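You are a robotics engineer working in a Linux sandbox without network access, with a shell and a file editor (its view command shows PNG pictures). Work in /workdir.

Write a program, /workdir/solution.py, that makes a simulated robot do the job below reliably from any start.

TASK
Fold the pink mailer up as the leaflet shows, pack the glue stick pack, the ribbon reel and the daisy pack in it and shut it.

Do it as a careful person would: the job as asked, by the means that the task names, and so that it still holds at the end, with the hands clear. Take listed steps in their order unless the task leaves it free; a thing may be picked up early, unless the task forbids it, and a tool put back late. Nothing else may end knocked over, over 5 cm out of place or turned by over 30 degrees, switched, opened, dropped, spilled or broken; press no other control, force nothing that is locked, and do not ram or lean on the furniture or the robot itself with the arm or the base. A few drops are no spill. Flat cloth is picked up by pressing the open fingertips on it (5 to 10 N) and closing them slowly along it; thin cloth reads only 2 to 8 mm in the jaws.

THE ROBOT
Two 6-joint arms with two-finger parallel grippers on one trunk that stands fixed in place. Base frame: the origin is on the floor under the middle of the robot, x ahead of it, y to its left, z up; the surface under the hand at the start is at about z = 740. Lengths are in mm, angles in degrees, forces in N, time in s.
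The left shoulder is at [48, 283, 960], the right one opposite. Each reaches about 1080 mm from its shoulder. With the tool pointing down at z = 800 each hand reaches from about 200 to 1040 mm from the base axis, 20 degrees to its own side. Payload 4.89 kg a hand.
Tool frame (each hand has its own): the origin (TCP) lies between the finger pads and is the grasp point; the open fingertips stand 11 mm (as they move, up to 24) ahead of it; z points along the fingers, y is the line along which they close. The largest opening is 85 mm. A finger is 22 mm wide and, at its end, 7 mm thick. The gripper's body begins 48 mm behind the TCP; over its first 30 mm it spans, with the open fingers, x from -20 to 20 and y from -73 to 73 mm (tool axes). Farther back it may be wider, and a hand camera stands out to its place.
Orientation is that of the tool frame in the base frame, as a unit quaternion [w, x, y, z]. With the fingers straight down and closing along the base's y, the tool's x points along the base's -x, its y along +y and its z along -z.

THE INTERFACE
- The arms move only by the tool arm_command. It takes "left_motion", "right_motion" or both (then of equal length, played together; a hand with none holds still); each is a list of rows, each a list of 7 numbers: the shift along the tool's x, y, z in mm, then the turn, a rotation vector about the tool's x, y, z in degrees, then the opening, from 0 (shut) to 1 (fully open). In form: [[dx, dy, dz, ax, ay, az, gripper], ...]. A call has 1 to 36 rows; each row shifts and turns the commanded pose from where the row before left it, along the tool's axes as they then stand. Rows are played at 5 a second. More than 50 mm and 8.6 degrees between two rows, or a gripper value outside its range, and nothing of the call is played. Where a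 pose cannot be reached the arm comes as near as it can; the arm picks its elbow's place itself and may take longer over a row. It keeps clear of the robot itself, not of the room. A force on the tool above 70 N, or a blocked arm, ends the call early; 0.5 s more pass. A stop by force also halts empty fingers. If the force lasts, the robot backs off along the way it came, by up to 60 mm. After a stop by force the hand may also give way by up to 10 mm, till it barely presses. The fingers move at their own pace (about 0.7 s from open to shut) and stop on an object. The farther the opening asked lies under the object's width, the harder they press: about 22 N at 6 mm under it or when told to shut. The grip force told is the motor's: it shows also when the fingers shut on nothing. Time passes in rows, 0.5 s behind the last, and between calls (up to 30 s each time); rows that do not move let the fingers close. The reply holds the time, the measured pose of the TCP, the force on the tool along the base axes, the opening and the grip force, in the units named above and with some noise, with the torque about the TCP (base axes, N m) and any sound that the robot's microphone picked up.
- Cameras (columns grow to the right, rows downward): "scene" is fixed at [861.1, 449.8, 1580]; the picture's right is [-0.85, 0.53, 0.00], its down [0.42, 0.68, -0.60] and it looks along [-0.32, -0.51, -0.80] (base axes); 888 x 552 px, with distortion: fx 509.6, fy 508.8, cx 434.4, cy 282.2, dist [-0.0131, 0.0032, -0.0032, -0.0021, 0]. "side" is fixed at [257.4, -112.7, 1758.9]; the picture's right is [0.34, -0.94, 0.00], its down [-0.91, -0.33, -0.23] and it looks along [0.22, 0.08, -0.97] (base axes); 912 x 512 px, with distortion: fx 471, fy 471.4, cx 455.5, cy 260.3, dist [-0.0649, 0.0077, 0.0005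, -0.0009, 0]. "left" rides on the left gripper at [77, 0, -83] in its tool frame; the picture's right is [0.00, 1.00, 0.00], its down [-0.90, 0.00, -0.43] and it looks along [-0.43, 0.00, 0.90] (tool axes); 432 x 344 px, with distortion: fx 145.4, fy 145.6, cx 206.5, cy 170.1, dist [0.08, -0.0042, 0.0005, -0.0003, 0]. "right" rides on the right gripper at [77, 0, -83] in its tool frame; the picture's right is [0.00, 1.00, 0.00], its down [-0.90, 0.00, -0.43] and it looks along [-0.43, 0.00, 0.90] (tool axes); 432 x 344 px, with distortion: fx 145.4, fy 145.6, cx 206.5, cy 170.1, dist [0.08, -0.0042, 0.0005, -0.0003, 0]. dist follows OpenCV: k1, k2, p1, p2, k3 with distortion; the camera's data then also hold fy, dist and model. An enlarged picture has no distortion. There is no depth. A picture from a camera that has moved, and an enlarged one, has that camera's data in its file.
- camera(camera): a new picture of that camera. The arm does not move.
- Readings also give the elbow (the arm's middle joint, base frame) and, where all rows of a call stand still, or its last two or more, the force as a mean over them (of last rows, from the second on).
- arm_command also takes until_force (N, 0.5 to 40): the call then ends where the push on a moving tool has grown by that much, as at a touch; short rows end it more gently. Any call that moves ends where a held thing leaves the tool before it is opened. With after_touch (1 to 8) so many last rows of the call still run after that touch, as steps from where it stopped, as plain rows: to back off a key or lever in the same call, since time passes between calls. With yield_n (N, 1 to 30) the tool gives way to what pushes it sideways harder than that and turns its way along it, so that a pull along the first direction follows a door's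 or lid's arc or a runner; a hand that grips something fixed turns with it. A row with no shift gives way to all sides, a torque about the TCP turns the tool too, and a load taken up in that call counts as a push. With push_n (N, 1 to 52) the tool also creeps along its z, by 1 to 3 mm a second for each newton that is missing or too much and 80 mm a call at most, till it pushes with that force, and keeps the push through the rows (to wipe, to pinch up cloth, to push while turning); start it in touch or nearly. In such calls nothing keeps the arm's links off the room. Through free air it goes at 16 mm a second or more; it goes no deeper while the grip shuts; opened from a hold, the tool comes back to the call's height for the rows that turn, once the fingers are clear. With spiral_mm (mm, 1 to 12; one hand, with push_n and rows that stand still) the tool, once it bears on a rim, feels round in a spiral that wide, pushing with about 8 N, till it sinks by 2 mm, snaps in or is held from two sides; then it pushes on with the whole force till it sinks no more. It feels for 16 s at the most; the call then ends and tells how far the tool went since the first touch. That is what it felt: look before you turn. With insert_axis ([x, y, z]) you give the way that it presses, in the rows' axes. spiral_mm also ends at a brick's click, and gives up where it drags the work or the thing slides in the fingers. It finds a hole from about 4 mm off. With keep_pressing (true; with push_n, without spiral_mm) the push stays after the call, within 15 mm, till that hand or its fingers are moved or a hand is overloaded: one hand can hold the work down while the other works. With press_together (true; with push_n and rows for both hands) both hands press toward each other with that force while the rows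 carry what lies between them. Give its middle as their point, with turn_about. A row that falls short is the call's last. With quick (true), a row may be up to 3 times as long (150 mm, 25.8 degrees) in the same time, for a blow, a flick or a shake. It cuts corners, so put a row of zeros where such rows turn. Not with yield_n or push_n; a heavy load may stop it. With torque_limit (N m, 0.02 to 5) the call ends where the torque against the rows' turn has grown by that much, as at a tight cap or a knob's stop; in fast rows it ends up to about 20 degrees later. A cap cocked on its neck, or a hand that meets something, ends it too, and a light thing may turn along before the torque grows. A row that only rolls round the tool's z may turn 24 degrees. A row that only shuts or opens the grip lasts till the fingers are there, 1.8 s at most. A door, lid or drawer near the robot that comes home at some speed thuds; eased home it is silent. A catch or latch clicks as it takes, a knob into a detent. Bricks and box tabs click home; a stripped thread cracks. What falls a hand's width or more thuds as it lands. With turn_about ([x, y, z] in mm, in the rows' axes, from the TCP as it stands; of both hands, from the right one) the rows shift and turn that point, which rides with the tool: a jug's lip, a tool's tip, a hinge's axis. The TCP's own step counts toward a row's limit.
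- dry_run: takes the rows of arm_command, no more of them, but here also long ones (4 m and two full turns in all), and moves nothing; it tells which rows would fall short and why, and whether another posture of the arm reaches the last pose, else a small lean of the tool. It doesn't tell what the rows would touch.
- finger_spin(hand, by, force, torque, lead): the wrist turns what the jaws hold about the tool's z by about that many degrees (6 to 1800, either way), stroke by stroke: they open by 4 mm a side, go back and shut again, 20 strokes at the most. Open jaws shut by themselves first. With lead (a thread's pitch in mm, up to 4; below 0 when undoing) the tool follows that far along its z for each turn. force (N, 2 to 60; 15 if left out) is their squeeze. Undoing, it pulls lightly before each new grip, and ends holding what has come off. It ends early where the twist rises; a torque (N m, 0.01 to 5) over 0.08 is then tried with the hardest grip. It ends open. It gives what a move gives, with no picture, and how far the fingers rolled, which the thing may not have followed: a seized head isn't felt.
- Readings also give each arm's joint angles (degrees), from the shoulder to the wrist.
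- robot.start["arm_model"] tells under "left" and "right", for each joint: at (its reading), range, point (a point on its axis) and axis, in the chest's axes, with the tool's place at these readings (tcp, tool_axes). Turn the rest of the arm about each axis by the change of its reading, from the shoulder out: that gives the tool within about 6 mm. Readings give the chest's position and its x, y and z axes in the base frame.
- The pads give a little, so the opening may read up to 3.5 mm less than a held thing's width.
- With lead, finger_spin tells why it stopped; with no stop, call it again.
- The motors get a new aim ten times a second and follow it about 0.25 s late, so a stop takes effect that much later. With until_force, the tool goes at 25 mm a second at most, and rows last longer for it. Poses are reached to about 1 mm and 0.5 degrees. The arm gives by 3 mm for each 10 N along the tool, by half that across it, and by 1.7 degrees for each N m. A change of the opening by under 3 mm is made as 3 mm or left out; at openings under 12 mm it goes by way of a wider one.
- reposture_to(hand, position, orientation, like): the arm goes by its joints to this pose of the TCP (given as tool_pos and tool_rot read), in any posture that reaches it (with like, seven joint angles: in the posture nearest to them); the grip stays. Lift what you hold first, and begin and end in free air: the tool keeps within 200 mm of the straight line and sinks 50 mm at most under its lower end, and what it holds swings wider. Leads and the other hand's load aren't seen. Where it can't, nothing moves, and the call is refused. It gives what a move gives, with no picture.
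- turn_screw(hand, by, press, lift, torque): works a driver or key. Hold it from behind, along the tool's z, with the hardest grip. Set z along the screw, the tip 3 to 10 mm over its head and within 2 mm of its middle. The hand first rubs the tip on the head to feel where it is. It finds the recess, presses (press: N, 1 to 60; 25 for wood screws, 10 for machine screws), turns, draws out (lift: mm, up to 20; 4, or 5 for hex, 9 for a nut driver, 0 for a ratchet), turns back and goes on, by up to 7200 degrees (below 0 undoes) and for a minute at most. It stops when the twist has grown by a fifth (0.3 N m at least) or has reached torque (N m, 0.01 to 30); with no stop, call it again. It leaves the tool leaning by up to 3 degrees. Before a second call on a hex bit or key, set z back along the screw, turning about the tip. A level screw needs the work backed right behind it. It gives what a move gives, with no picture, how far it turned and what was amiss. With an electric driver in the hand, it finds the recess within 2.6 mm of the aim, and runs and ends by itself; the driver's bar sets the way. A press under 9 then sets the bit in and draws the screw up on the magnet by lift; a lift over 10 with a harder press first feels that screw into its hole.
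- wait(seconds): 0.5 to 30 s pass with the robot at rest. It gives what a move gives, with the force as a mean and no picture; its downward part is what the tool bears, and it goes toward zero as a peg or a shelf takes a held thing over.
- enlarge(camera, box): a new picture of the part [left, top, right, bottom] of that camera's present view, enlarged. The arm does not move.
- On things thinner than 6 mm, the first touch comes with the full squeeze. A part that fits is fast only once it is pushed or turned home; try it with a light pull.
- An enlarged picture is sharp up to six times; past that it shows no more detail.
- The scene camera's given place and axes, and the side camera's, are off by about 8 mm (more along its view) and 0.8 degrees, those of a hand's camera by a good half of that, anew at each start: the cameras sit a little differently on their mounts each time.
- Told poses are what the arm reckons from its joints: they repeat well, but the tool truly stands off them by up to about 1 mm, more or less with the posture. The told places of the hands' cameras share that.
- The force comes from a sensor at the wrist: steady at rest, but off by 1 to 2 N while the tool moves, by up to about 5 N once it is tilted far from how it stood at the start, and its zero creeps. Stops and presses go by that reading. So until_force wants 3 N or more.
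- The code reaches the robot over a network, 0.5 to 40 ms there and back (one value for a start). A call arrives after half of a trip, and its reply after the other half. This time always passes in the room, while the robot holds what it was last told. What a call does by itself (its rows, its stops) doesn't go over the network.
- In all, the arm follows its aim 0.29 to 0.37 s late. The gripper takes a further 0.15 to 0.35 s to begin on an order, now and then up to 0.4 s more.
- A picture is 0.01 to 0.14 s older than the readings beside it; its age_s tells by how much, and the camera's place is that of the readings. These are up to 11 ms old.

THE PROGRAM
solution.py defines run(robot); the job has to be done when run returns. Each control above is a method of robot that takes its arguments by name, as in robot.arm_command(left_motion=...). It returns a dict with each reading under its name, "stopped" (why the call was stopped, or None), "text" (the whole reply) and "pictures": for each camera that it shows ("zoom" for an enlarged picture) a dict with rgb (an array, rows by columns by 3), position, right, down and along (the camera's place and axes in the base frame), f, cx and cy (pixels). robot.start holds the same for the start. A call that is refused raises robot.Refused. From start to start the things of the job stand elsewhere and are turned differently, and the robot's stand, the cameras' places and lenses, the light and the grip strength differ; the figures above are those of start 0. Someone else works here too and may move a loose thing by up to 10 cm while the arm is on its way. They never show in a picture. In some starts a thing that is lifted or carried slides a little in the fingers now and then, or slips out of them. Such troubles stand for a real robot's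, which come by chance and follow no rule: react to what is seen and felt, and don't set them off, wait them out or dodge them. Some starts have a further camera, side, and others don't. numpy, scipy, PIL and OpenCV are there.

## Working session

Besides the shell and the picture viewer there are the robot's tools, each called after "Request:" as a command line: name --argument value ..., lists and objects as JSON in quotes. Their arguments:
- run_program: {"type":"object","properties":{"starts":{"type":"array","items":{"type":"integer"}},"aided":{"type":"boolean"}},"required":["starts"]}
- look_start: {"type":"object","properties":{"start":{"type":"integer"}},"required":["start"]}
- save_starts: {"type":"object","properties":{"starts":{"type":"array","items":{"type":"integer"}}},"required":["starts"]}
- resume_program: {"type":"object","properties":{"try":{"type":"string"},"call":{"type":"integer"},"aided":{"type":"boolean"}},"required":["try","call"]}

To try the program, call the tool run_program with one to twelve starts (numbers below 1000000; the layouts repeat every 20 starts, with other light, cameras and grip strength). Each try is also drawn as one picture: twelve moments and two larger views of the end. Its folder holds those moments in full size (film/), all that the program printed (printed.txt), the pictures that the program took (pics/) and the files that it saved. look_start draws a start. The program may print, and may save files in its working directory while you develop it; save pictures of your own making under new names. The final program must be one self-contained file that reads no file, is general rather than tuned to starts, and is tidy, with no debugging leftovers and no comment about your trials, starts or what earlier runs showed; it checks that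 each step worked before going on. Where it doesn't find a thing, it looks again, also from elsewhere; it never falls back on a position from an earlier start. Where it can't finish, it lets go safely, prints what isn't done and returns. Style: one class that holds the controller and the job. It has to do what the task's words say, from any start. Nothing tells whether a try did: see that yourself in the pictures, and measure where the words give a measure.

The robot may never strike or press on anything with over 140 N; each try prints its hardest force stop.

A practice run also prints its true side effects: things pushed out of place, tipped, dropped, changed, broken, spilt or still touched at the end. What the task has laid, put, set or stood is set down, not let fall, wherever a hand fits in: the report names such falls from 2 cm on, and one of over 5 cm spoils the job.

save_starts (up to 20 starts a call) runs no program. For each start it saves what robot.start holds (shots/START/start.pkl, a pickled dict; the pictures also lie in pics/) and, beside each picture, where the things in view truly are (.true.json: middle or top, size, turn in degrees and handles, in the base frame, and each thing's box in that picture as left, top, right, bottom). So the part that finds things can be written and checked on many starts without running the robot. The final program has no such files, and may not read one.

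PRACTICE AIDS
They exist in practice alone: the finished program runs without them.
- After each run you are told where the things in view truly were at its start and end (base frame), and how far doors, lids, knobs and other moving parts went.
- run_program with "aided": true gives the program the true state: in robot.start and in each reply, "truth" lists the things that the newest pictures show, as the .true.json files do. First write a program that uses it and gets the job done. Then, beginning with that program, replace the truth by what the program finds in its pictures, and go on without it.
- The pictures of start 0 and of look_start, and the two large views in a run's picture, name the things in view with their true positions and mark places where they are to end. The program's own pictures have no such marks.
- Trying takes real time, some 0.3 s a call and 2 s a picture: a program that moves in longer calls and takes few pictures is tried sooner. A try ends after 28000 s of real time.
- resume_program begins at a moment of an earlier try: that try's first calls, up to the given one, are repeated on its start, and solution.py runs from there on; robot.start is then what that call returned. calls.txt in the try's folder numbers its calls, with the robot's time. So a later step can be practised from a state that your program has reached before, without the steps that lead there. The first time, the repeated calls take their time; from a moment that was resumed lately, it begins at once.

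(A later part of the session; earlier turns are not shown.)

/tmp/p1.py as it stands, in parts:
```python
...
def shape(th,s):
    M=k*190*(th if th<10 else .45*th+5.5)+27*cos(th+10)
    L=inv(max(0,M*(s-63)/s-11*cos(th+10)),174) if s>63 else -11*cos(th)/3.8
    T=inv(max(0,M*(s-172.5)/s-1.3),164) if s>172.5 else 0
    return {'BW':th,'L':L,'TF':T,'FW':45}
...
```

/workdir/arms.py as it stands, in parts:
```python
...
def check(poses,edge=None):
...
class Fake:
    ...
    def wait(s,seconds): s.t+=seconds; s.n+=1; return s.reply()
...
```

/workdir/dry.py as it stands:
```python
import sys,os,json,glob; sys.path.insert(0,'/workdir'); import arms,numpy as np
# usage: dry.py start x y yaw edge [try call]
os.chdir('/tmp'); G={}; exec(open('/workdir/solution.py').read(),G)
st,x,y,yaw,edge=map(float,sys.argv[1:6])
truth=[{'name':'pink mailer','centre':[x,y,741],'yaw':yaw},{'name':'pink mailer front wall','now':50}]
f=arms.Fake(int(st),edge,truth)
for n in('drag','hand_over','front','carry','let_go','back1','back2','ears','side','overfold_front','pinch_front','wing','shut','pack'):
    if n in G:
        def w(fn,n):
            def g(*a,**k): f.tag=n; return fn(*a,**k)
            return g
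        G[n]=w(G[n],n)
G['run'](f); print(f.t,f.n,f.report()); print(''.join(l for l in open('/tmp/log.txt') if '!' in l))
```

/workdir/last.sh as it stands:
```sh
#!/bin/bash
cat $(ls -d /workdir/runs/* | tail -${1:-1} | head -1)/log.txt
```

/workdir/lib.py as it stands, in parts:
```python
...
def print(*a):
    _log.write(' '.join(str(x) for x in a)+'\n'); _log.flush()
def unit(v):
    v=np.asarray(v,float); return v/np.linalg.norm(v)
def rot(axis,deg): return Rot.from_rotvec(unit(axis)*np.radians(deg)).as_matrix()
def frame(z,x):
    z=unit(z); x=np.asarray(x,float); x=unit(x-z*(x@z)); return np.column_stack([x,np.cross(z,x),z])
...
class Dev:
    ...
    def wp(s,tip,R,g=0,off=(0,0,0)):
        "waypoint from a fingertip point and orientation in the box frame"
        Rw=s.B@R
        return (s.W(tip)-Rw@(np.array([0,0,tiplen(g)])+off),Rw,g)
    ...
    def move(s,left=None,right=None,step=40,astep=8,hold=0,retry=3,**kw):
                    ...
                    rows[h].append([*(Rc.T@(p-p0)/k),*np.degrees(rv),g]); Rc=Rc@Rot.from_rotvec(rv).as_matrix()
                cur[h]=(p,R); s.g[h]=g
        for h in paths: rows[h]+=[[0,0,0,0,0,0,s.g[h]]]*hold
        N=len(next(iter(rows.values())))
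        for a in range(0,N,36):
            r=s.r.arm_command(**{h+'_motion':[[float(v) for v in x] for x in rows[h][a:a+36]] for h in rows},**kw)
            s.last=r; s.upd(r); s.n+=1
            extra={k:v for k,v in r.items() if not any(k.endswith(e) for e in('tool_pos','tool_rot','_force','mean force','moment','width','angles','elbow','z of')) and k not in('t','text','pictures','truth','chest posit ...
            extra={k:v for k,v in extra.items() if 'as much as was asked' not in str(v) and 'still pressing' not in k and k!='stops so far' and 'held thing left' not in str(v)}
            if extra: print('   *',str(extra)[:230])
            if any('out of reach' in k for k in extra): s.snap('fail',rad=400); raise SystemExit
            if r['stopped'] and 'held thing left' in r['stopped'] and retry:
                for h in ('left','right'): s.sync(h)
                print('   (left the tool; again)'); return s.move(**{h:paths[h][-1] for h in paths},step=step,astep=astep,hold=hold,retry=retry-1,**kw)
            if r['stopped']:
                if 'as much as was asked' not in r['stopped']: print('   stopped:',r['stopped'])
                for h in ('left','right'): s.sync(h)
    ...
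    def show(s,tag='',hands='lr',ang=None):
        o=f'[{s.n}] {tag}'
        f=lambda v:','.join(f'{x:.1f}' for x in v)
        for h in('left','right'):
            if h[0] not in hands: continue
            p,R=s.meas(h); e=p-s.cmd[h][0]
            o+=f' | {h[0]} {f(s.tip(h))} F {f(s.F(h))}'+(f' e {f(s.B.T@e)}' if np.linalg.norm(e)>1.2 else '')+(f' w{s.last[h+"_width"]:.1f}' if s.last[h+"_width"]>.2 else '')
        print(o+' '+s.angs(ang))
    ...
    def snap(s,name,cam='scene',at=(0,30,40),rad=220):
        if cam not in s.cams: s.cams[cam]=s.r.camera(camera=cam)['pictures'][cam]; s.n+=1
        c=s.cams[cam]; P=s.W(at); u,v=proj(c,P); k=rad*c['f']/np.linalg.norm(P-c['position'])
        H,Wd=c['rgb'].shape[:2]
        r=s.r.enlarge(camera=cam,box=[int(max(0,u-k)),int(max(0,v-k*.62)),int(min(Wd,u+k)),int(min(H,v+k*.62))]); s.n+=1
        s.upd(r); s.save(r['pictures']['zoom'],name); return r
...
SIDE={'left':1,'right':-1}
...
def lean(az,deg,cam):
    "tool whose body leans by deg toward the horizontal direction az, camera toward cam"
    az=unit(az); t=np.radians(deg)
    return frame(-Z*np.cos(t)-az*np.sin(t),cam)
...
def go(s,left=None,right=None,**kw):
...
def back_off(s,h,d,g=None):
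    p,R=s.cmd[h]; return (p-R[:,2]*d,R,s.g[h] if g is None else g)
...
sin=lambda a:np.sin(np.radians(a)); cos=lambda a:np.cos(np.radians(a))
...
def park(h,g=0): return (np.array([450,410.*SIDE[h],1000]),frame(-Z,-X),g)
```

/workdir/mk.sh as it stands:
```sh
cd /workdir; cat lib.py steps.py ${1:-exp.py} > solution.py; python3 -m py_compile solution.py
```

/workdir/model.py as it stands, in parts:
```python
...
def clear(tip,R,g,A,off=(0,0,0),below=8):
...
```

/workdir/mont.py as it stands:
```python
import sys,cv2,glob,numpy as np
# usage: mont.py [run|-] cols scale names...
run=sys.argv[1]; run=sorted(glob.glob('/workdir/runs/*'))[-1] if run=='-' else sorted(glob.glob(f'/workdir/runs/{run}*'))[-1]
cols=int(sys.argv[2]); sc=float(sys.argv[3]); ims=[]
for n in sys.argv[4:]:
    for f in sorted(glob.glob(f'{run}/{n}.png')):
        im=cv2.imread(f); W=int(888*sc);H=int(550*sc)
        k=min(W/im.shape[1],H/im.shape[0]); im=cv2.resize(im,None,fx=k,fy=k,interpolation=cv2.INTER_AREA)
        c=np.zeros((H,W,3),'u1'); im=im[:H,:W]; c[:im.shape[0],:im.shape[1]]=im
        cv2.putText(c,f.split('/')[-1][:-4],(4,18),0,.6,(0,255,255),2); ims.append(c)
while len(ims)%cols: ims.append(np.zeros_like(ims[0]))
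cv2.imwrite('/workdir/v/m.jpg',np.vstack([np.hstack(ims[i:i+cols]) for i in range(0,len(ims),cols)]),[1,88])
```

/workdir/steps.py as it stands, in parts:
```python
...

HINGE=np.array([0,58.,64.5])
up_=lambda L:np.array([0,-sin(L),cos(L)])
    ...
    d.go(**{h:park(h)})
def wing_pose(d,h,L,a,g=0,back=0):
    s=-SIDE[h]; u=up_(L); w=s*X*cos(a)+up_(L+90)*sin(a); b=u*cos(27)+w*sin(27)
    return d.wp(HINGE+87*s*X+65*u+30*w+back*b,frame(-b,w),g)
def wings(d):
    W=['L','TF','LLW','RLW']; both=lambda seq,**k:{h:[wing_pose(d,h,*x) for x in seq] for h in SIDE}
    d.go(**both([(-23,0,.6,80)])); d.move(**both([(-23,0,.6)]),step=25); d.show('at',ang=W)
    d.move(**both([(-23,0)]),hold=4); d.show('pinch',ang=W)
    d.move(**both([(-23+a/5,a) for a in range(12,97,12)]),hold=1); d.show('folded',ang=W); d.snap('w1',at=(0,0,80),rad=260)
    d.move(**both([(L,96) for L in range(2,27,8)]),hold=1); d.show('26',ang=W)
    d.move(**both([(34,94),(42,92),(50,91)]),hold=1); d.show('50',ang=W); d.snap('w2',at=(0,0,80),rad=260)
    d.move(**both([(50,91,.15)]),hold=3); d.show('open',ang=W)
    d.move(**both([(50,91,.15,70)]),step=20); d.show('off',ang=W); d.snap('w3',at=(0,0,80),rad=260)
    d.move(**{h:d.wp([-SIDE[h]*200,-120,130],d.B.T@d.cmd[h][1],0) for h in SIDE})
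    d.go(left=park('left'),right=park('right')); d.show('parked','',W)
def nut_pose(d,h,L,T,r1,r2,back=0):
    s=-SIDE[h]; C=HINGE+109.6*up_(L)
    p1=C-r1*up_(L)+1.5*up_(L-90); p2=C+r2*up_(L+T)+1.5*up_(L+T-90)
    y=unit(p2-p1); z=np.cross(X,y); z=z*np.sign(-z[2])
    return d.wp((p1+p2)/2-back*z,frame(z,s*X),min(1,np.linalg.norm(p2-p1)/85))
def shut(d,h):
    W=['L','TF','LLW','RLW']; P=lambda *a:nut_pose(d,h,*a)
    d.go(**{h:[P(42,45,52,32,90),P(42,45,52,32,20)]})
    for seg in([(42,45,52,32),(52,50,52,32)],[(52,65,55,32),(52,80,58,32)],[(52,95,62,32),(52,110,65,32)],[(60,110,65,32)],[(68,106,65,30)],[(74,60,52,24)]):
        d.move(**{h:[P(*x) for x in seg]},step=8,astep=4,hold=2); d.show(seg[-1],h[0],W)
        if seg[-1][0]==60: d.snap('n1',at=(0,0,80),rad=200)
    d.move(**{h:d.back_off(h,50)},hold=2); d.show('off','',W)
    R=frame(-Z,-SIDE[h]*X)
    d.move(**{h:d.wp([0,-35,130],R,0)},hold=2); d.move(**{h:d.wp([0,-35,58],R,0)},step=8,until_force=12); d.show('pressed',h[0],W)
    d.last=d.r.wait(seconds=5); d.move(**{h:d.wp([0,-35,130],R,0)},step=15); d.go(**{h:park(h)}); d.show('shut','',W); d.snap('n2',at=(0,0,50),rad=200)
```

Request:
resume_program --try "038_start14" --call 143 --aided true

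```text
start 14: the program ran to its end; ended at 423 s after 29 calls; force stops 0; side effects: none; picture: runs/039_start14/film.png
truly, at the start (base frame, mm): pink mailer middle [551.0, -69.0, 741.0], turned -92.0 degrees; glue stick pack middle [592.0, 287.0, 748.0], turned 16.0 degrees; pink mailer inside top [555.0, -69.0, 743.0], turned -92.0 degrees; ribbon reel middle [499.0, -401.0, 749.0], turned 79.0 degrees; daisy pack middle [617.0, -387.0, 749.0], turned 105.0 degrees; pink mailer left back ear middle [643.0, 48.0, 741.0], turned to 0.0 degrees (shut 90.0, open 0.0); pink mailer left outer wall middle [557.0, 61.0, 741.0], turned to -0.0 degrees (shut 90.0, open 0.0); pink mailer left wall top middle [558.0, 96.0, 741.0], turned to 0.0 degrees (shut 90.0, open 0.0); pink mailer left lid wing middle [731.0, 34.0, 741.0], turned to 0.0 degrees (shut 90.0, open 0.0); pink mailer left inner wall middle [560.0, 130.0, 741.0], turned to 0.0 degrees (shut 90.0, open 0.0); pink mailer back wall middle [640.0, -72.0, 741.0], turned to -0.0 degrees (shut 90.0, open 0.0); pink mailer right inner wall middle [543.0, -268.0, 741.0], turned to 0.0 degrees (shut 90.0, open 0.0); pink mailer lid middle [726.0, -76.0, 741.0], turned to -0.0 degrees (shut 90.0, open 0.0); pink mailer right wall top middle [545.0, -234.0, 741.0], turned to 0.0 degrees (shut 90.0, open 0.0); pink mailer left front ear middle [470.0, 55.0, 741.0], turned to -0.0 degrees (shut 90.0, open 0.0); pink mailer right outer wall middle [546.0, -199.0, 741.0], turned to -0.0 degrees (shut 90.0, open 0.0)
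truly, at the end (base frame, mm): pink mailer middle [483.0, 1.0, 741.0], turned -90.0 degrees; glue stick pack middle [468.0, 6.0, 769.0], turned -90.0 degrees; pink mailer inside top [487.0, 2.0, 743.0], turned -90.0 degrees; ribbon reel middle [468.0, 41.0, 752.0], turned 87.0 degrees; daisy pack middle [467.0, -28.0, 752.0], turned 90.0 degrees; pink mailer left lid wing middle [504.0, 103.0, 851.0], turned to 50.2 degrees (shut 90.0, open 0.0); pink mailer right lid wing middle [505.0, -100.0, 851.0], turned to 51.1 degrees (shut 90.0, open 0.0); pink mailer left wall top middle [483.0, 97.0, 805.0], turned to 86.8 degrees (shut 90.0, open 0.0); pink mailer right wall top middle [484.0, -94.0, 805.0], turned to 86.7 degrees (shut 90.0, open 0.0); pink mailer left outer wall middle [483.0, 100.0, 773.0], turned to 89.6 degrees (shut 90.0, open 0.0); pink mailer right outer wall middle [484.0, -97.0, 773.0], turned to 89.6 degrees (shut 90.0, open 0.0); pink mailer left inner wall middle [483.0, 93.0, 774.0], turned to 92.5 degrees (shut 90.0, open 0.0); pink mailer right inner wall middle [484.0, -90.0, 774.0], turned to 92.6 degrees (shut 90.0, open 0.0); pink mailer tuck flap middle [478.0, 1.0, 917.0], turned to 54.0 degrees (shut 90.0, open 0.0); pink mailer lid middle [521.0, 2.0, 857.0], turned to 17.1 degrees (shut 90.0, open 0.0)
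truly, parts that move: pink mailer left back ear turns from 90 (shut) to 0 (open) degrees: 0 at the start, 0 to 0 on the way, 0 at the end; pink mailer left outer wall turns from 90 (shut) to 0 (open) degrees: -0 at the start, -0 to 89.6 on the way, 89.6 at the end; pink mailer left wall top turns from 90 (shut) to 0 (open) degrees: 0 at the start, 0 to 86.9 on the way, 86.8 at the end; pink mailer left lid wing turns from 90 (shut) to 0 (open) degrees: 0 at the start, -0.2 to 95.6 on the way, 50.2 at the end; pink mailer left inner wall turns from 90 (shut) to 0 (open) degrees: 0 at the start, 0 to 92.5 on the way, 92.5 at the end; pink mailer back wall turns from 90 (shut) to 0 (open) degrees: -0 at the start, -0 to 91.2 on the way, 91.1 at the end; pink mailer right inner wall turns from 90 (shut) to 0 (open) degrees: 0 at the start, 0 to 93 on the way, 92.6 at the end; pink mailer lid turns from 90 (shut) to 0 (open) degrees: -0 at the start, -49.9 to 44.7 on the way, 17.1 at the end
```

```bash
cd /workdir && ./last.sh; python3 mont.py - 3 0.6 'w?' 'n?' fail
```

```text
[2] at | l -116.0,83.0,124.7 F -1.0,0.7,-0.1 w51.2 | r 117.8,83.7,123.6 F 0.8,0.6,0.4 w51.5 box -0,-1,1,0d,0 LLW=0 L=-24 RLW=-5 TF=56
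[3] pinch | l -116.2,83.1,124.7 F -0.9,0.5,-0.4 w2.8 | r 117.5,82.8,123.4 F 0.7,-0.0,0.6 w3.2 box 0,1,2,0d,0 LLW=-0 L=-23 RLW=-0 TF=56
[4] folded | l -83.0,33.1,132.2 F -1.0,0.6,-0.1 e 0.8,0.5,1.0 w3.2 | r 84.8,32.9,130.8 F 2.5,-1.1,3.5 w3.2 box 2,3,1,1d,0 LLW=95 L=-5 RLW=97 TF=55
[7] 26 | l -83.0,3.0,111.0 F 0.1,2.6,0.3 e 0.8,0.2,1.3 w3.2 | r 84.5,2.5,108.7 F 4.3,-3.4,1.2 e 0.6,-0.3,-1.1 w3.2 box 1,3,1,0d,0 LLW=96 L=25 RLW=96 TF=54
   * {'the right forearm leant on something, up to 103 N': '', 'hardest press of base, trunk or arm so far': '91 N', 'stopped in row 7 (right hand)': 'the arm was blocked (forearm on something outside); the commanded pose is now the me
   stopped: stopped in row 7 (right hand): the arm was blocked (forearm on something outside); the commanded pose is now the measured one
[8] 50 | l -85.4,-11.3,90.3 F -0.5,3.4,0.8 w2.8 | r 87.3,-10.8,88.3 F 3.3,-4.5,-1.6 w2.8 box 1,4,3,0d,1 LLW=91 L=45 RLW=92 TF=54
   * {'the right forearm leant on something, up to 83 N': '', 'hardest press of base, trunk or arm so far': '126 N', 'stopped in row 2 (left hand)': 'the arm was blocked (forearm on something outside); the commanded pose is now the mea
   stopped: stopped in row 2 (left hand): the arm was blocked (forearm on something outside); the commanded pose is now the measured one
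[10] open | l -86.5,-11.5,93.9 F 0.0,1.2,-1.9 w13.2 | r 88.2,-10.8,92.2 F 2.9,-4.0,-0.4 w13.2 box 1,4,1,1d,0 LLW=84 L=45 RLW=85 TF=54
   * {'the left forearm leant on something, up to 55 N': '', 'hardest press of base, trunk or arm so far': '126 N'}
[11] off | l -85.5,-77.0,97.2 F -0.7,2.1,-1.9 e 0.3,2.3,-1.8 w13.2 | r 85.5,-77.5,97.3 F 3.9,-4.0,-1.1 e -0.3,1.9,-1.6 w13.2 box -0,-59,1,1d,0 LLW=85 L=45 RLW=87 TF=54
   * {'hardest press of base, trunk or arm so far': '126 N'}
   * {'hardest press of base, trunk or arm so far': '126 N'}
   resync left [ 0.5  2.5 -0.5]
   resync right [-0.6  3.7 -0.8]
[14] parked box -3,-63,1,1d,0 LLW=52 L=45 RLW=52 TF=54
   * {'hardest press of base, trunk or arm so far': '126 N'}
   resync right [ 0.3 -1.6 -2.7]
   * {'hardest press of base, trunk or arm so far': '126 N'}
[16] (52, 50, 52, 32) | r -0.1,-22.8,113.5 F -0.4,1.4,0.6 w76.8 box -2,-101,1,0d,0 LLW=51 L=17 RLW=52 TF=54
   * {'hardest press of base, trunk or arm so far': '126 N'}
[17] (52, 80, 58, 32) | r 0.0,-17.5,103.9 F -0.1,0.0,0.4 w72.8 box -2,-102,1,0d,0 LLW=51 L=17 RLW=52 TF=54
   * {'hardest press of base, trunk or arm so far': '126 N'}
[18] (52, 110, 65, 32) | r 0.6,-8.1,96.8 F -0.3,-0.3,0.1 w64.0 box -2,-102,1,0d,0 LLW=51 L=17 RLW=52 TF=54
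   * {'hardest press of base, trunk or arm so far': '126 N'}
[19] (60, 110, 65, 32) | r 0.5,-11.9,87.7 F -0.4,0.7,1.0 w64.0 box -2,-108,1,0d,0 LLW=51 L=17 RLW=52 TF=54
   * {'hardest press of base, trunk or arm so far': '126 N'}
[21] (68, 106, 65, 30) | r 0.2,-15.0,78.9 F -0.1,-0.2,1.4 w66.8 box -2,-123,1,0d,0 LLW=50 L=17 RLW=51 TF=54
   * {'hardest press of base, trunk or arm so far': '126 N'}
[22] (74, 60, 52, 24) | r 0.2,-31.0,80.5 F 0.2,-0.4,0.1 w70.0 box -1,-136,1,0d,0 LLW=50 L=17 RLW=51 TF=54
   * {'hardest press of base, trunk or arm so far': '126 N'}
[23] off box -1,-136,1,0d,0 LLW=50 L=17 RLW=51 TF=54
   * {'hardest press of base, trunk or arm so far': '126 N'}
   * {'hardest press of base, trunk or arm so far': '126 N'}
[25] pressed | r 0.7,-34.7,57.2 F 0.3,-0.2,0.8 box -1,-136,1,0d,0 LLW=50 L=17 RLW=51 TF=54
   * {'hardest press of base, trunk or arm so far': '126 N'}
   * {'hardest press of base, trunk or arm so far': '126 N'}
[27] shut box -1,-136,1,0d,0 LLW=50 L=17 RLW=51 TF=54
```

View /workdir/v/m.jpg

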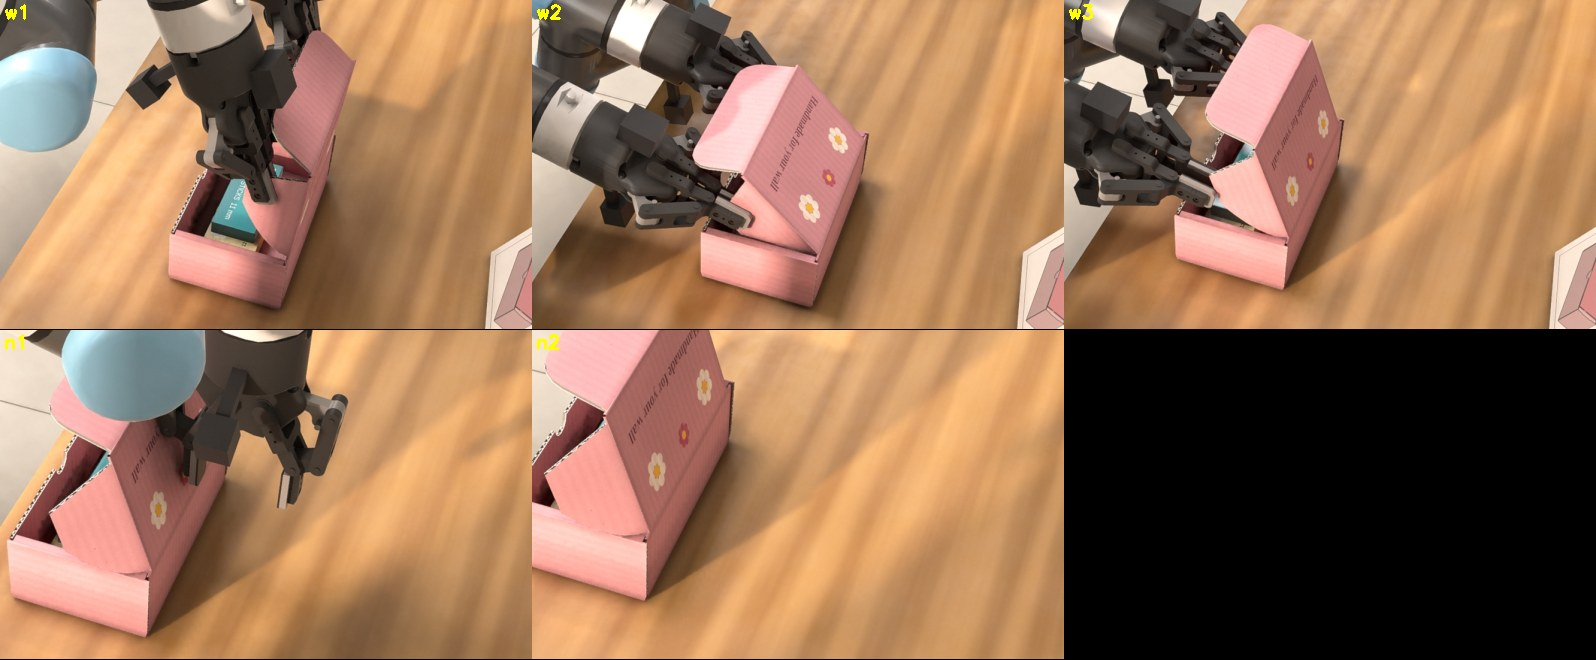

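```bash
cd /workdir && python3 - <<'E'
import cv2,glob,numpy as np
r=sorted(glob.glob('runs/039*'))[0]
a=cv2.imread(r+'/w2.png');b=cv2.imread(r+'/w3.png');print(a.shape)
H,W=a.shape[:2]
f=lambda im,x,y:cv2.resize(im[int(y*H):int((y+.55)*H),int(x*W):int((x+.42)*W)],None,fx=2,fy=2,interpolation=cv2.INTER_CUBIC)
cv2.imwrite('v/m.jpg',np.hstack([f(a,.26,.42)[:600,:740],f(b,.12,.38)[:600,:740]]))
E
cat model.py | head -70; cat arms.py
```

```text
(549, 888, 3)
"""offline clearance model: gripper parts as boxes, box panels as point clouds"""
import numpy as np, os, builtins
_d=os.getcwd(); os.chdir('/tmp'); exec(open('/workdir/lib.py').read()); os.chdir(_d); print=builtins.print
def parts(g):
    w=42.5*g; L=tiplen(g); P=[]
    def box(n,c,h,R=np.eye(3)): P.append((n,np.array(c,float),np.array(h,float),R))
    def bar(n,a,b,hx,hw):
        a=np.array([0,*a]);b=np.array([0,*b]); z=unit(b-a); box(n,(a+b)/2,(hx,hw,np.linalg.norm(b-a)/2+hw*.6),frame(z,X))
    kn=np.array([57+11*min(1,g*1.6)**.8,-66-22*g**1.3])
    for s in(1,-1):
        box('pad',(0,s*(w+3.2),L-19),(11,3.2,19)); box('back',(0,s*(w+9),L-24),(9,3,18))
        bar('link',(s*(w+8),L-43),(s*(w+25),L-50),14,5)
        bar('knuckle',(s*(w+25),L-50),(s*kn[0],kn[1]),15,6.5)
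        bar('inner',(s*(w+6),L-42),(s*13,-80),19,6)
        bar('driver',(s*kn[0],kn[1]),(s*31,-88),12,7)
    box('palm',(0,0,-80),(19,40,30)); box('base',(0,0,-172),(37,37,71))
    box('block',(-41,0,-101),(12,17,19)); box('cam',(81,0,-96),(13,13,13),rot(Y,-25)); box('stalk',(55,0,-118),(22,4,4),rot(Y,-25))
    return P
def poly_pts(poly,step=3):
    poly=np.array(poly,float); lo,hi=poly.min(0),poly.max(0)
    G=np.stack(np.meshgrid(np.arange(lo[0],hi[0],step),np.arange(lo[1],hi[1],step)),-1).reshape(-1,2)
    G=G[[cv2.pointPolygonTest(poly.astype('f4'),tuple(map(float,p)),False)>=0 for p in G]]
    E=np.vstack([np.linspace(a,b,int(np.linalg.norm(b-a)/1.5)+2) for a,b in zip(poly,np.roll(poly,-1,0))])
    G=np.vstack([G,E]); return np.column_stack([G,np.full(len(G),1.5)])
rect=lambda x0,x1,y0,y1:[(x0,y0),(x1,y0),(x1,y1),(x0,y1)]
PAN={'base':(None,None,None,rect(-98.3,98.3,-56.5,56.5)),
 'FW':('base',(0,-56.5),-X,rect(-95,95,-119.4,-56.5)),'BW':('base',(0,56.5),X,rect(-95,95,56.5,119.4)),
 'L':('BW',(0,119.4),X,rect(-87,87,119.4,229)),'TF':('L',(0,229),X,[(-82,229),(82,229),(82,270),(77,281),(66,286),(-66,286),(-77,281),(-82,270)])}
for s,n in((1,'R'),(-1,'L')):
    m=lambda P:[(s*x,y) for x,y in P]; ear=[(95,59),(147,59),(147,102),(122,116),(95,117)]
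    PAN[n+'FE']=('FW',(95*s,0),-Y*s,m([(x,-y) for x,y in ear])); PAN[n+'BE']=('BW',(95*s,0),-Y*s,m(ear))
    PAN[n+'OW']=('base',(98.3*s,0),-Y*s,m(rect(98.3,161.3,-58,58))); PAN[n+'WT']=(n+'OW',(161.3*s,0),-Y*s,m(rect(161.3,168,-55,55)))
    PAN[n+'IW']=(n+'WT',(168*s,0),-Y*s,m([(168,-53.5),(228.5,-51),(228.5,51),(168,53.5)]))
    PAN[n+'LW']=('L',(87*s,0),-Y*s,m([(87,122),(100,125),(120,141),(133,158),(140,172),(140,204),(87,223)]))
PTS={k:poly_pts(v[3]) for k,v in PAN.items()}
def place(k,P,A):
    while PAN[k][0]:
        c=np.array([*PAN[k][1],1.5]); P=(P-c)@rot(PAN[k][2],A.get(k,0)).T+c; k=PAN[k][0]
    return P
def cloud(A): return {k:place(k,PTS[k],A) for k in PAN}
def clear(tip,R,g,A,off=(0,0,0),below=8):
    p=np.asarray(tip,float)-R@(np.array([0,0,tiplen(g)])+off); C=cloud(A); out={}
    for n,c,h,Rb in parts(g):
        Rw=R@Rb; cw=p+R@c
        out[n,'table']=min(out.get((n,'table'),1e9),cw[2]-np.abs(Rw[2])@h)
        for k,P in C.items():
            q=np.abs((P-cw)@Rw)-h; d=(np.linalg.norm(np.maximum(q,0),axis=1)+np.minimum(q.max(1),0)).min()-1.5
            out[n,k]=min(out.get((n,k),1e9),d)
    return ' '.join(f'{a}-{b}:{d:.0f}' for (a,b),d in sorted(out.items(),key=lambda t:t[1]) if d<below)
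"""kinematic stand-in for the robot: integrates rows and checks the arms' clearances"""
import numpy as np, pickle
from scipy.spatial.transform import Rotation as Rot
SIDE={'left':1,'right':-1}; Z=np.array([0,0,1.])
def links(h,p,R):
    s=SIDE[h]; z=R[:,2]; Pw=p-242*z; S=np.array([60,420.*s,960]); w=(Pw-S)[:2]
    a=np.arctan2(w[1],w[0])+s*np.arcsin(min(1,134/np.linalg.norm(w)))
    u=np.array([np.cos(a),np.sin(a),0]); n=np.array([-np.sin(a),np.cos(a),0]); o=n*s
    a6=np.cross(z,n); sing=np.linalg.norm(a6); a6/=sing
    W2=Pw-100*a6; W1=W2+127*o; r=(W1-S)@u; hz=W1[2]-960; D=np.hypot(r,hz)
    c=(D*D-425**2-392**2)/(2*425*392); el=np.degrees(np.arccos(np.clip(c,-1,1)))
    up=np.arctan2(hz,r)+np.arccos(np.clip((D*D+425**2-392**2)/(2*425*D),-1,1))
    E=S+425*(np.cos(up)*u+np.sin(up)*Z)
    x0=np.cross(n,z)/sing; roll=np.degrees(np.arctan2(np.cross(x0,R[:,0])@z,x0@R[:,0]))
    C={'base':(S-Z*150,S+Z*10,62),'shoulder':(S,S-o*150,62),'upper':(S-o*138,E-o*138,50),'elbow':(E-o*150,E,58),'fore':(E-7*o,W1,42),
       'w1':(W1+o*15,W2,42),'w2':(W2-a6*20,Pw,42),'w3':(Pw-z*20,p-z*135,40),'hand':(p-z*135,p-z*80,38),
       'kn':(p-z*70-R[:,1]*55,p-z*70+R[:,1]*55,18),'fing':(p-z*70,p+z*10,14),'cam':(p-z*110+R[:,0]*40,p-z*96+R[:,0]*80,16)}
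    return C,dict(elbow=el if c<1 else -(D-817),roll=roll,sing=np.degrees(np.arcsin(min(1,sing))),W1=W1,W2=W2)
T=np.linspace(0,1,12)[:,None]
def seg(a,b):
    P=a[0]+(a[1]-a[0])*T; d=b[1]-b[0]; t=np.clip((P-b[0])@d/(d@d),0,1)
    return np.linalg.norm(P-b[0]-t[:,None]*d,axis=1).min()-a[2]-b[2]
def check(poses,edge=None):
    C={};I={}
    for h in poses: C[h],I[h]=links(h,*poses[h])
    out={}
    out['arms']=min((seg(a,b),i+'/'+j) for i,a in C['left'].items() for j,b in C['right'].items())
    for h in C:
        far=['w1','w2','w3','hand','kn','fing','cam']
        out[h[0]+'self']=min((seg(C[h][i],C[h][j]),i+'/'+j) for i in far for j in('base','shoulder','upper'))
        out[h[0]+'hand']=min((seg(C[h][i],C[h]['fore']),i) for i in('hand','kn','cam','fing'))
        body=[(np.array([60,-420,770.]),np.array([60,420,770.]),75),(np.array([0,0,0.]),np.array([0,0,1800.]),70)]
        out[h[0]+'body']=min((seg(C[h][i],b),i) for i in far+['fore'] for b in body)
        out[h[0]+'table']=min((min(C[h][i][0][2],C[h][i][1][2])-C[h][i][2]-740,i) for i in('w1','w2','w3','fore'))
        out[h[0]+'elbow']=(min(I[h]['elbow']-2,164-I[h]['elbow']),''); out[h[0]+'roll']=(175-abs(I[h]['roll']),''); out[h[0]+'sing']=(I[h]['sing'],'')
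        if edge is not None:
            nrm=np.array([-np.cos(np.radians(36)),0,np.sin(np.radians(36))]); f=np.array([edge+460,0,740.])
            best=(999,'')
            for i,c in C[h].items():
                for P in c[:2]:
                    v=P-f; s=np.clip(v@np.array([nrm[2],0,-nrm[0]]),0,330); q=f+s*np.array([nrm[2],0,-nrm[0]]); q[1]=P[1]
                    best=min(best,(np.linalg.norm(P-q)-c[2],i))
            out[h[0]+'leaf']=best
    out['wall']=min((min(c[0][1],c[1][1])-c[2]+700,i) for i,c in C['right'].items())
    return out
LIM=dict(arms=50,self=40,hand=20,body=75,table=25,elbow=12,roll=2,sing=18,leaf=20,wall=40)
class Fake:
    class Refused(Exception): pass
    def __init__(s,start,edge=None,truth=None):
        s.start=dict(pickle.load(open(f'/workdir/shots/{start}/start.pkl','rb'))); s.pose={}; s.w={}; s.t=0; s.n=0; s.edge=edge; s.worst={}; s.tag=''
        s.start['truth']=truth or []
        for h in SIDE:
            q=s.start[h+'_tool_rot']; s.pose[h]=(np.array(s.start[h+'_tool_pos']),Rot.from_quat([*q[1:],q[0]]).as_matrix()); s.w[h]=85.
    def reply(s):
        r={'stopped':None,'t':s.t,'text':'','pictures':{'zoom':s.start['pictures']['scene'],'scene':s.start['pictures']['scene']}}
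        for h,(p,R) in s.pose.items():
            q=Rot.from_matrix(R).as_quat(); r[h+'_tool_pos']=list(p); r[h+'_tool_rot']=[q[3],*q[:3]]; r[h+'_contact_force']=[0,0,0]; r[h+'_width']=max(s.w[h],3); r[h+'_moment']=[0,0,0]
        return r
    def arm_command(s,left_motion=None,right_motion=None,**kw):
        M={h:m for h,m in(('left',left_motion),('right',right_motion)) if m}; n=len(next(iter(M.values()))); s.n+=1
        assert 1<=n<=36 and all(len(m)==n for m in M.values())
        for i in range(n):
            moved=False
            for h,m in M.items():
                r=np.array(m[i]); p,R=s.pose[h]; k=3 if kw.get('quick') else 1
                assert np.linalg.norm(r[:3])<=50*k and (np.linalg.norm(r[3:6])<=8.6*k or (np.linalg.norm(r[3:5])<1e-6 and abs(r[5])<=24)) and 0<=r[6]<=1,r
                s.pose[h]=(p+R@r[:3],R@Rot.from_rotvec(np.radians(r[3:6])).as_matrix()); s.w[h]=85*r[6]; moved|=bool(np.abs(r[:6]).max()>.3)
            if moved and (i%2 or i==n-1):
                for k,(v,w) in check(s.pose,s.edge).items():
                    lim=LIM.get(k) or LIM[k[1:]]
                    if v<lim and v<s.worst.get((s.tag,k),(1e9,))[0]: s.worst[s.tag,k]=(v,w,s.n)
        s.t+=.2*n+.5; return s.reply()
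    def wait(s,seconds): s.t+=seconds; s.n+=1; return s.reply()
    def camera(s,**k): s.n+=1; return s.reply()
    enlarge=camera
    def report(s): return '; '.join(f'{t}:{k}={v:.0f} {w} #{n}' for (t,k),(v,w,n) in s.worst.items())
```

View /workdir/v/m.jpg

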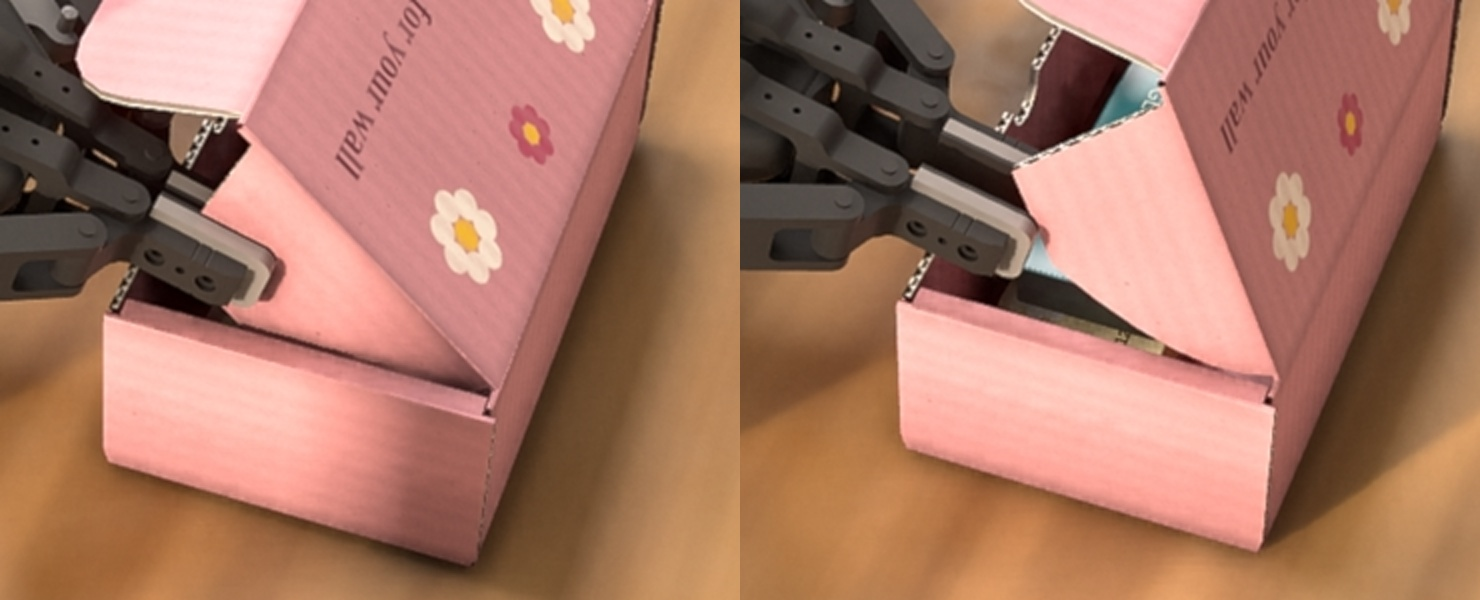

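```bash
cd /workdir && cat > /tmp/t.py <<'E'
import sys; sys.path.insert(0,'/workdir')
from model import *
import arms
H=np.array([0,56.5,64.5]); up_=lambda L:np.array([0,-sin(L),cos(L)])
def wing(s,L,a,t,dd,hh):
    u=up_(L); w=s*X*cos(a)+up_(L+90)*sin(a); b=u*cos(t)+w*sin(t)
    return H+87*s*X+hh*u+dd*w,frame(-b,w)
B=rot(Z,-90); o=np.array([619,0,740.])
A0=dict(FW=90,BW=90,LOW=90,ROW=90,LWT=90,RWT=90,LIW=90,RIW=90,LFE=90,RFE=90,LBE=90,RBE=90)
for t,dd,hh,L in[(27,30,65,45),(27,30,65,47),(24,38,68,42),(22,38,64,42),(20,40,62,42),(20,38,58,42),(18,40,60,44)]:
    P={}
    for h,s in(('left',-1),('right',1)):
        p,R=wing(s,L,92,t,dd,hh); P[h]=(o+B@(p-R[:,2]*24),B@R)
    c=arms.check(P); p,R=wing(1,L,92,t,dd,hh)
    print(t,dd,hh,L,'table',np.round(c['ltable'][0]),'arms',np.round(c['arms'][0]),'|',' '.join(x for x in clear(p,R,3/85,dict(A0,L=L,TF=56,RLW=92,LLW=92),below=10).split() if 'RLW' not in x))
E
python3 /tmp/t.py
```

```text
27 30 65 45 table 18.0 arms 23.0 | palm-TF:-2 inner-TF:-1 knuckle-TF:1 driver-TF:6
27 30 65 47 table 5.0 arms 23.0 | palm-TF:-2 inner-TF:-1 knuckle-TF:1 driver-TF:6
24 38 68 42 table 50.0 arms 23.0 | inner-TF:1 palm-TF:1 knuckle-TF:3
22 38 64 42 table 57.0 arms 23.0 | palm-TF:-1 inner-TF:-0 knuckle-TF:2 driver-TF:8
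20 40 62 42 table 65.0 arms 23.0 | palm-TF:-2 inner-TF:-0 knuckle-TF:2 driver-TF:6 pad-RIW:8 pad-RWT:8 pad-ROW:9
20 38 58 42 table 63.0 arms 23.0 | palm-TF:-2 inner-TF:-1 knuckle-TF:1 driver-TF:4 pad-RWT:6 pad-RIW:6 pad-ROW:8
18 40 60 44 table 61.0 arms 23.0 | palm-TF:-4 inner-TF:-2 knuckle-TF:-0 driver-TF:3 pad-RWT:4 pad-RIW:4 pad-ROW:6 back-RWT:8 back-ROW:8 back-RIW:9
```

```bash
cd /workdir && python3 - <<'E'
s=open('steps.py').read()
i=s.index('def wing_pose')
s=s[:i].replace("HINGE=np.array([0,58.,64.5])","HINGE=np.array([0,56.5,64.5])")+'''def wing_pose(d,h,L,a,g=0,back=0):
    s=-SIDE[h]; u=up_(L); w=s*X*cos(a)+up_(L+90)*sin(a); b=u*cos(24)+w*sin(24)
    return d.wp(HINGE+87*s*X+67*u+37*w+back*b,frame(-b,w),g)
def wings(d):
    W=['L','TF','LLW','RLW']; both=lambda seq,**k:{h:[wing_pose(d,h,*x) for x in seq] for h in SIDE}
    d.go(**both([(-24,0,.6,80)])); d.move(**both([(-24,0,.6)]),step=25); d.show('at',ang=W)
    d.move(**both([(-24,0)]),hold=4); d.show('pinch',ang=W)
    d.move(**both([(-24+a/5,a) for a in range(12,97,12)]),hold=1); d.show('folded',ang=W)
    d.move(**both([(L,96) for L in range(2,27,8)]+[(35,94),(44,91)]),hold=1); d.show('44',ang=W)
def nut_pose(d,h,L,T,r1,r2,back=0):
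    s=-SIDE[h]; C=HINGE+109.6*up_(L)
    p1=C-r1*up_(L)+1.5*up_(L-90); p2=C+r2*up_(L+T)+1.5*up_(L+T-90)
    y=unit(p2-p1); z=np.cross(X,y); z=z*np.sign(-z[2])
    return d.wp((p1+p2)/2-back*z,frame(z,s*X),min(1,np.linalg.norm(p2-p1)/85))
def leave(d,h):
    s=-SIDE[h]
    d.move(**{h:wing_pose(d,h,44,90,.17)},hold=3); d.move(**{h:wing_pose(d,h,44,90,.17,55)},step=20)
    d.go(**{h:d.wp([s*170,-90,170],lean(-Y+s*X,35,-Y+s*X),.17)})
def shut(d,A,h):
    W=['L','TF','LLW','RLW']; P=lambda *a:nut_pose(d,h,*a); s=-SIDE[h]
    leave(d,h); d.show('left',ang=W)
    d.go(**{h:[d.wp([s*150,0,230],frame(-Z,s*X),.9),P(44,48,55,30,60),P(44,48,55,30,15)]})
    d.move(**{h:P(44.5,50,55,30)},step=6,hold=1); d.show('on',ang=W); d.snap('n0',at=(0,0,80),rad=260)
    leave(d,A); d.go(**{A:park(A)}); d.show('alone',h[0],W); d.snap('n1',at=(0,0,80),rad=200)
    for seg in([(52,58,55,32)],[(52,70,57,32),(52,82,60,32)],[(52,95,62,32),(52,110,65,32)],[(60,110,65,32)],[(68,106,65,30)],[(72,80,58,26),(78,45,55,20),(84,25,50,20)]):
        d.move(**{h:[P(*x) for x in seg]},step=8,astep=4,hold=2); d.snap('n%d'%(2 if seg[-1][0]==60 else 3 if seg[-1][0]==68 else 9),at=(0,0,80),rad=200); d.show(seg[-1],h[0],W)
    d.move(**{h:d.back_off(h,50)},hold=2); d.show('off','',W)
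    R=frame(-Z,-SIDE[h]*X)
    d.move(**{h:d.wp([0,-35,130],R,0)},hold=2); d.move(**{h:d.wp([0,-35,58],R,0)},step=8,until_force=12); d.show('pressed',h[0],W)
    d.last=d.r.wait(seconds=5); d.move(**{h:d.wp([0,-35,130],R,0)},step=15); d.go(**{h:park(h)}); d.snap('n4',at=(0,0,50),rad=200); d.show('shut','',W)
    d.last=d.r.wait(seconds=15); d.snap('n5',at=(0,0,50),rad=200); d.show('later','',W)
'''
open('steps.py','w').write(s)
s=open('lib.py').read()
s=s.replace("and k!='stops so far'","and k!='stops so far' and 'hardest press' not in k")
open('lib.py','w').write(s)
E
cat > exp.py <<'E'
def run(robot):
    d=Dev(robot); d.o=np.array([619,0,740.]); d.B=rot(Z,-90); d.g['right']=0; d.g['left']=0
    wings(d); shut(d,'left','right')
E
./mk.sh; sed -i "s/'wing','shut'/'wings','flap','leave','shut'/" dry.py; python3 dry.py 14 619 0 -90 410
```

```text
70.69999999999999 37 wings:arms=13 kn/kn #5; leave:arms=37 kn/kn #7
```

Request:
resume_program --try "038_start14" --call 143 --aided true

```text
start 14: the program ran to its end; ended at 448 s after 39 calls; force stops 0; side effects: none; picture: runs/040_start14/film.png
truly, at the start (base frame, mm): pink mailer middle [551.0, -69.0, 741.0], turned -92.0 degrees; glue stick pack middle [592.0, 287.0, 748.0], turned 16.0 degrees; pink mailer inside top [555.0, -69.0, 743.0], turned -92.0 degrees; ribbon reel middle [499.0, -401.0, 749.0], turned 79.0 degrees; daisy pack middle [617.0, -387.0, 749.0], turned 105.0 degrees; pink mailer left back ear middle [643.0, 48.0, 741.0], turned to 0.0 degrees (shut 90.0, open 0.0); pink mailer left outer wall middle [557.0, 61.0, 741.0], turned to -0.0 degrees (shut 90.0, open 0.0); pink mailer left wall top middle [558.0, 96.0, 741.0], turned to 0.0 degrees (shut 90.0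, open 0.0); pink mailer left lid wing middle [731.0, 34.0, 741.0], turned to 0.0 degrees (shut 90.0, open 0.0); pink mailer left inner wall middle [560.0, 130.0, 741.0], turned to 0.0 degrees (shut 90.0, open 0.0); pink mailer back wall middle [640.0, -72.0, 741.0], turned to -0.0 degrees (shut 90.0, open 0.0); pink mailer right inner wall middle [543.0, -268.0, 741.0], turned to 0.0 degrees (shut 90.0, open 0.0); pink mailer lid middle [726.0, -76.0, 741.0], turned to -0.0 degrees (shut 90.0, open 0.0); pink mailer right wall top middle [545.0, -234.0, 741.0], turned to 0.0 degrees (shut 90.0, open 0.0); pink mailer left front ear middle [470.0, 55.0, 741.0], turned to -0.0 degrees (shut 90.0, open 0.0); pink mailer right outer wall middle [546.0, -199.0, 741.0], turned to -0.0 degrees (shut 90.0, open 0.0)
truly, at the end (base frame, mm): pink mailer middle [608.0, -1.0, 741.0], turned -91.0 degrees; glue stick pack middle [594.0, 9.0, 769.0], turned -91.0 degrees; pink mailer inside top [612.0, -1.0, 743.0], turned -91.0 degrees; ribbon reel middle [595.0, 45.0, 752.0], turned 87.0 degrees; daisy pack middle [594.0, -27.0, 752.0], turned 89.0 degrees; pink mailer right wall top middle [607.0, -97.0, 805.0], turned to 86.7 degrees (shut 90.0, open 0.0); pink mailer left wall top middle [609.0, 94.0, 805.0], turned to 86.8 degrees (shut 90.0, open 0.0); pink mailer left front ear middle [577.0, 94.0, 772.0], turned to 89.5 degrees (shut 90.0, open 0.0); pink mailer right outer wall middle [607.0, -100.0, 773.0], turned to 89.6 degrees (shut 90.0, open 0.0); pink mailer left outer wall middle [609.0, 97.0, 773.0], turned to 89.6 degrees (shut 90.0, open 0.0); pink mailer right inner wall middle [607.0, -93.0, 774.0], turned to 92.6 degrees (shut 90.0, open 0.0); pink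 mailer right lid wing middle [608.0, -89.0, 779.0], turned to 89.0 degrees (shut 90.0, open 0.0); pink mailer left inner wall middle [609.0, 90.0, 774.0], turned to 92.5 degrees (shut 90.0, open 0.0); pink mailer left lid wing middle [610.0, 86.0, 779.0], turned to 89.0 degrees (shut 90.0, open 0.0)
truly, parts that move: pink mailer left back ear turns from 90 (shut) to 0 (open) degrees: 0 at the start, 0 to 0 on the way, 0 at the end; pink mailer left outer wall turns from 90 (shut) to 0 (open) degrees: -0 at the start, -0 to 89.6 on the way, 89.6 at the end; pink mailer left wall top turns from 90 (shut) to 0 (open) degrees: 0 at the start, 0 to 86.9 on the way, 86.8 at the end; pink mailer left lid wing turns from 90 (shut) to 0 (open) degrees: 0 at the start, -0.3 to 94.7 on the way, 89 at the end; pink mailer left inner wall turns from 90 (shut) to 0 (open) degrees: 0 at the start, 0 to 92.5 on the way, 92.5 at the end; pink mailer back wall turns from 90 (shut) to 0 (open) degrees: -0 at the start, -0 to 91.2 on the way, 90.9 at the end; pink mailer right inner wall turns from 90 (shut) to 0 (open) degrees: 0 at the start, 0 to 92.6 on the way, 92.6 at the end; pink mailer lid turns from 90 (shut) to 0 (open) degrees: -0 at the start, -24.5 to 91.5 on the way, 91.5 at the end
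```

```bash
cd /workdir && ./last.sh; python3 mont.py - 3 0.6 'n[0-5]' fail
```

```text
[2] at | l -123.0,83.8,126.6 F -1.1,0.6,0.2 e 1.0,0.1,0.9 w51.2 | r 125.3,83.9,125.4 F 0.3,0.6,0.2 e 1.2,0.1,-0.3 w51.5 box -0,-1,1,0d,0 LLW=0 L=-24 RLW=-5 TF=56
[3] pinch | l -123.0,83.5,125.9 F -1.0,0.2,-0.5 w3.2 | r 124.6,83.7,124.9 F 0.0,0.4,0.2 w3.2 box -0,-1,2,0d,0 LLW=-0 L=-24 RLW=-0 TF=56
[4] folded | l -82.2,25.4,135.3 F -1.4,0.5,-1.1 e 0.9,0.0,1.1 w2.8 | r 84.2,25.4,134.3 F 2.5,-0.5,2.4 w3.2 box 2,-0,1,1d,0 LLW=95 L=-6 RLW=97 TF=56
   resync left [1.3 0.2 1.8]
[5] 44 | l -85.2,-16.3,88.8 F -1.0,2.2,-0.5 w2.8 | r 87.1,-16.9,86.2 F 4.7,-4.3,0.3 w3.2 box 1,2,2,0d,0 LLW=91 L=42 RLW=91 TF=56
[8] left | l -84.7,-16.7,88.7 F 0.1,1.1,-0.4 w2.8 | r 170.3,-90.6,169.3 F 1.7,-1.2,0.5 w14.8 box 2,1,1,0d,0 LLW=91 L=43 RLW=88 TF=56
   resync right [ 0.7 -0.2 -1.4]
[10] on | l -84.4,-16.9,88.5 F -0.1,1.8,1.6 w2.8 | r 0.7,-15.4,122.2 F -1.0,0.5,0.1 w80.5 box 2,1,1,0d,0 LLW=91 L=43 RLW=88 TF=56
   resync left [-0.3  1.  -1.8]
[16] alone | r 0.7,-15.1,122.4 F -0.3,0.9,2.0 w80.0 box 2,-0,1,0d,0 LLW=88 L=41 RLW=88 TF=58
[19] (52, 58, 55, 32) | r -0.1,-22.5,112.3 F -0.2,2.0,3.1 e -0.1,0.5,1.4 w78.5 box 2,-4,1,0d,0 LLW=88 L=44 RLW=88 TF=74
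   (left the tool; again)
[22] (52, 82, 60, 32) | r -0.2,-18.5,104.8 F -0.7,-0.9,3.3 e -0.1,-0.7,1.2 w74.0 box 2,-3,1,0d,0 LLW=88 L=46 RLW=88 TF=89
[24] (52, 110, 65, 32) | r -0.8,-9.9,99.4 F -0.5,-2.4,5.3 e -0.7,-0.5,1.5 w65.5 box 1,1,1,0d,0 LLW=88 L=47 RLW=88 TF=106
[26] (60, 110, 65, 32) | r -0.4,-13.7,89.9 F -1.4,-0.4,4.8 e -0.4,-0.3,1.5 w65.5 box 2,2,1,0d,0 LLW=88 L=55 RLW=88 TF=106
[28] (68, 106, 65, 30) | r -0.4,-16.1,81.7 F 0.6,0.9,6.4 e -0.4,0.7,2.4 w66.0 box 2,2,1,0d,0 LLW=88 L=62 RLW=88 TF=105
[30] (84, 25, 50, 20) | r -0.1,-36.7,74.0 F 0.3,1.7,4.7 e -0.1,0.5,2.0 w70.8 box 1,-10,1,-1d,0 LLW=89 L=76 RLW=89 TF=100
[31] off box 1,-11,1,-1d,0 LLW=89 L=76 RLW=89 TF=100
[33] pressed | r -0.5,-35.2,61.9 F -0.6,-2.9,9.0 e -0.5,-0.3,3.9 box 1,-11,1,-1d,0 LLW=89 L=91 RLW=89 TF=88
[36] shut box 1,-11,1,-1d,0 LLW=89 L=92 RLW=89 TF=88
[37] later box 1,-11,1,-1d,0 LLW=89 L=92 RLW=89 TF=88
```

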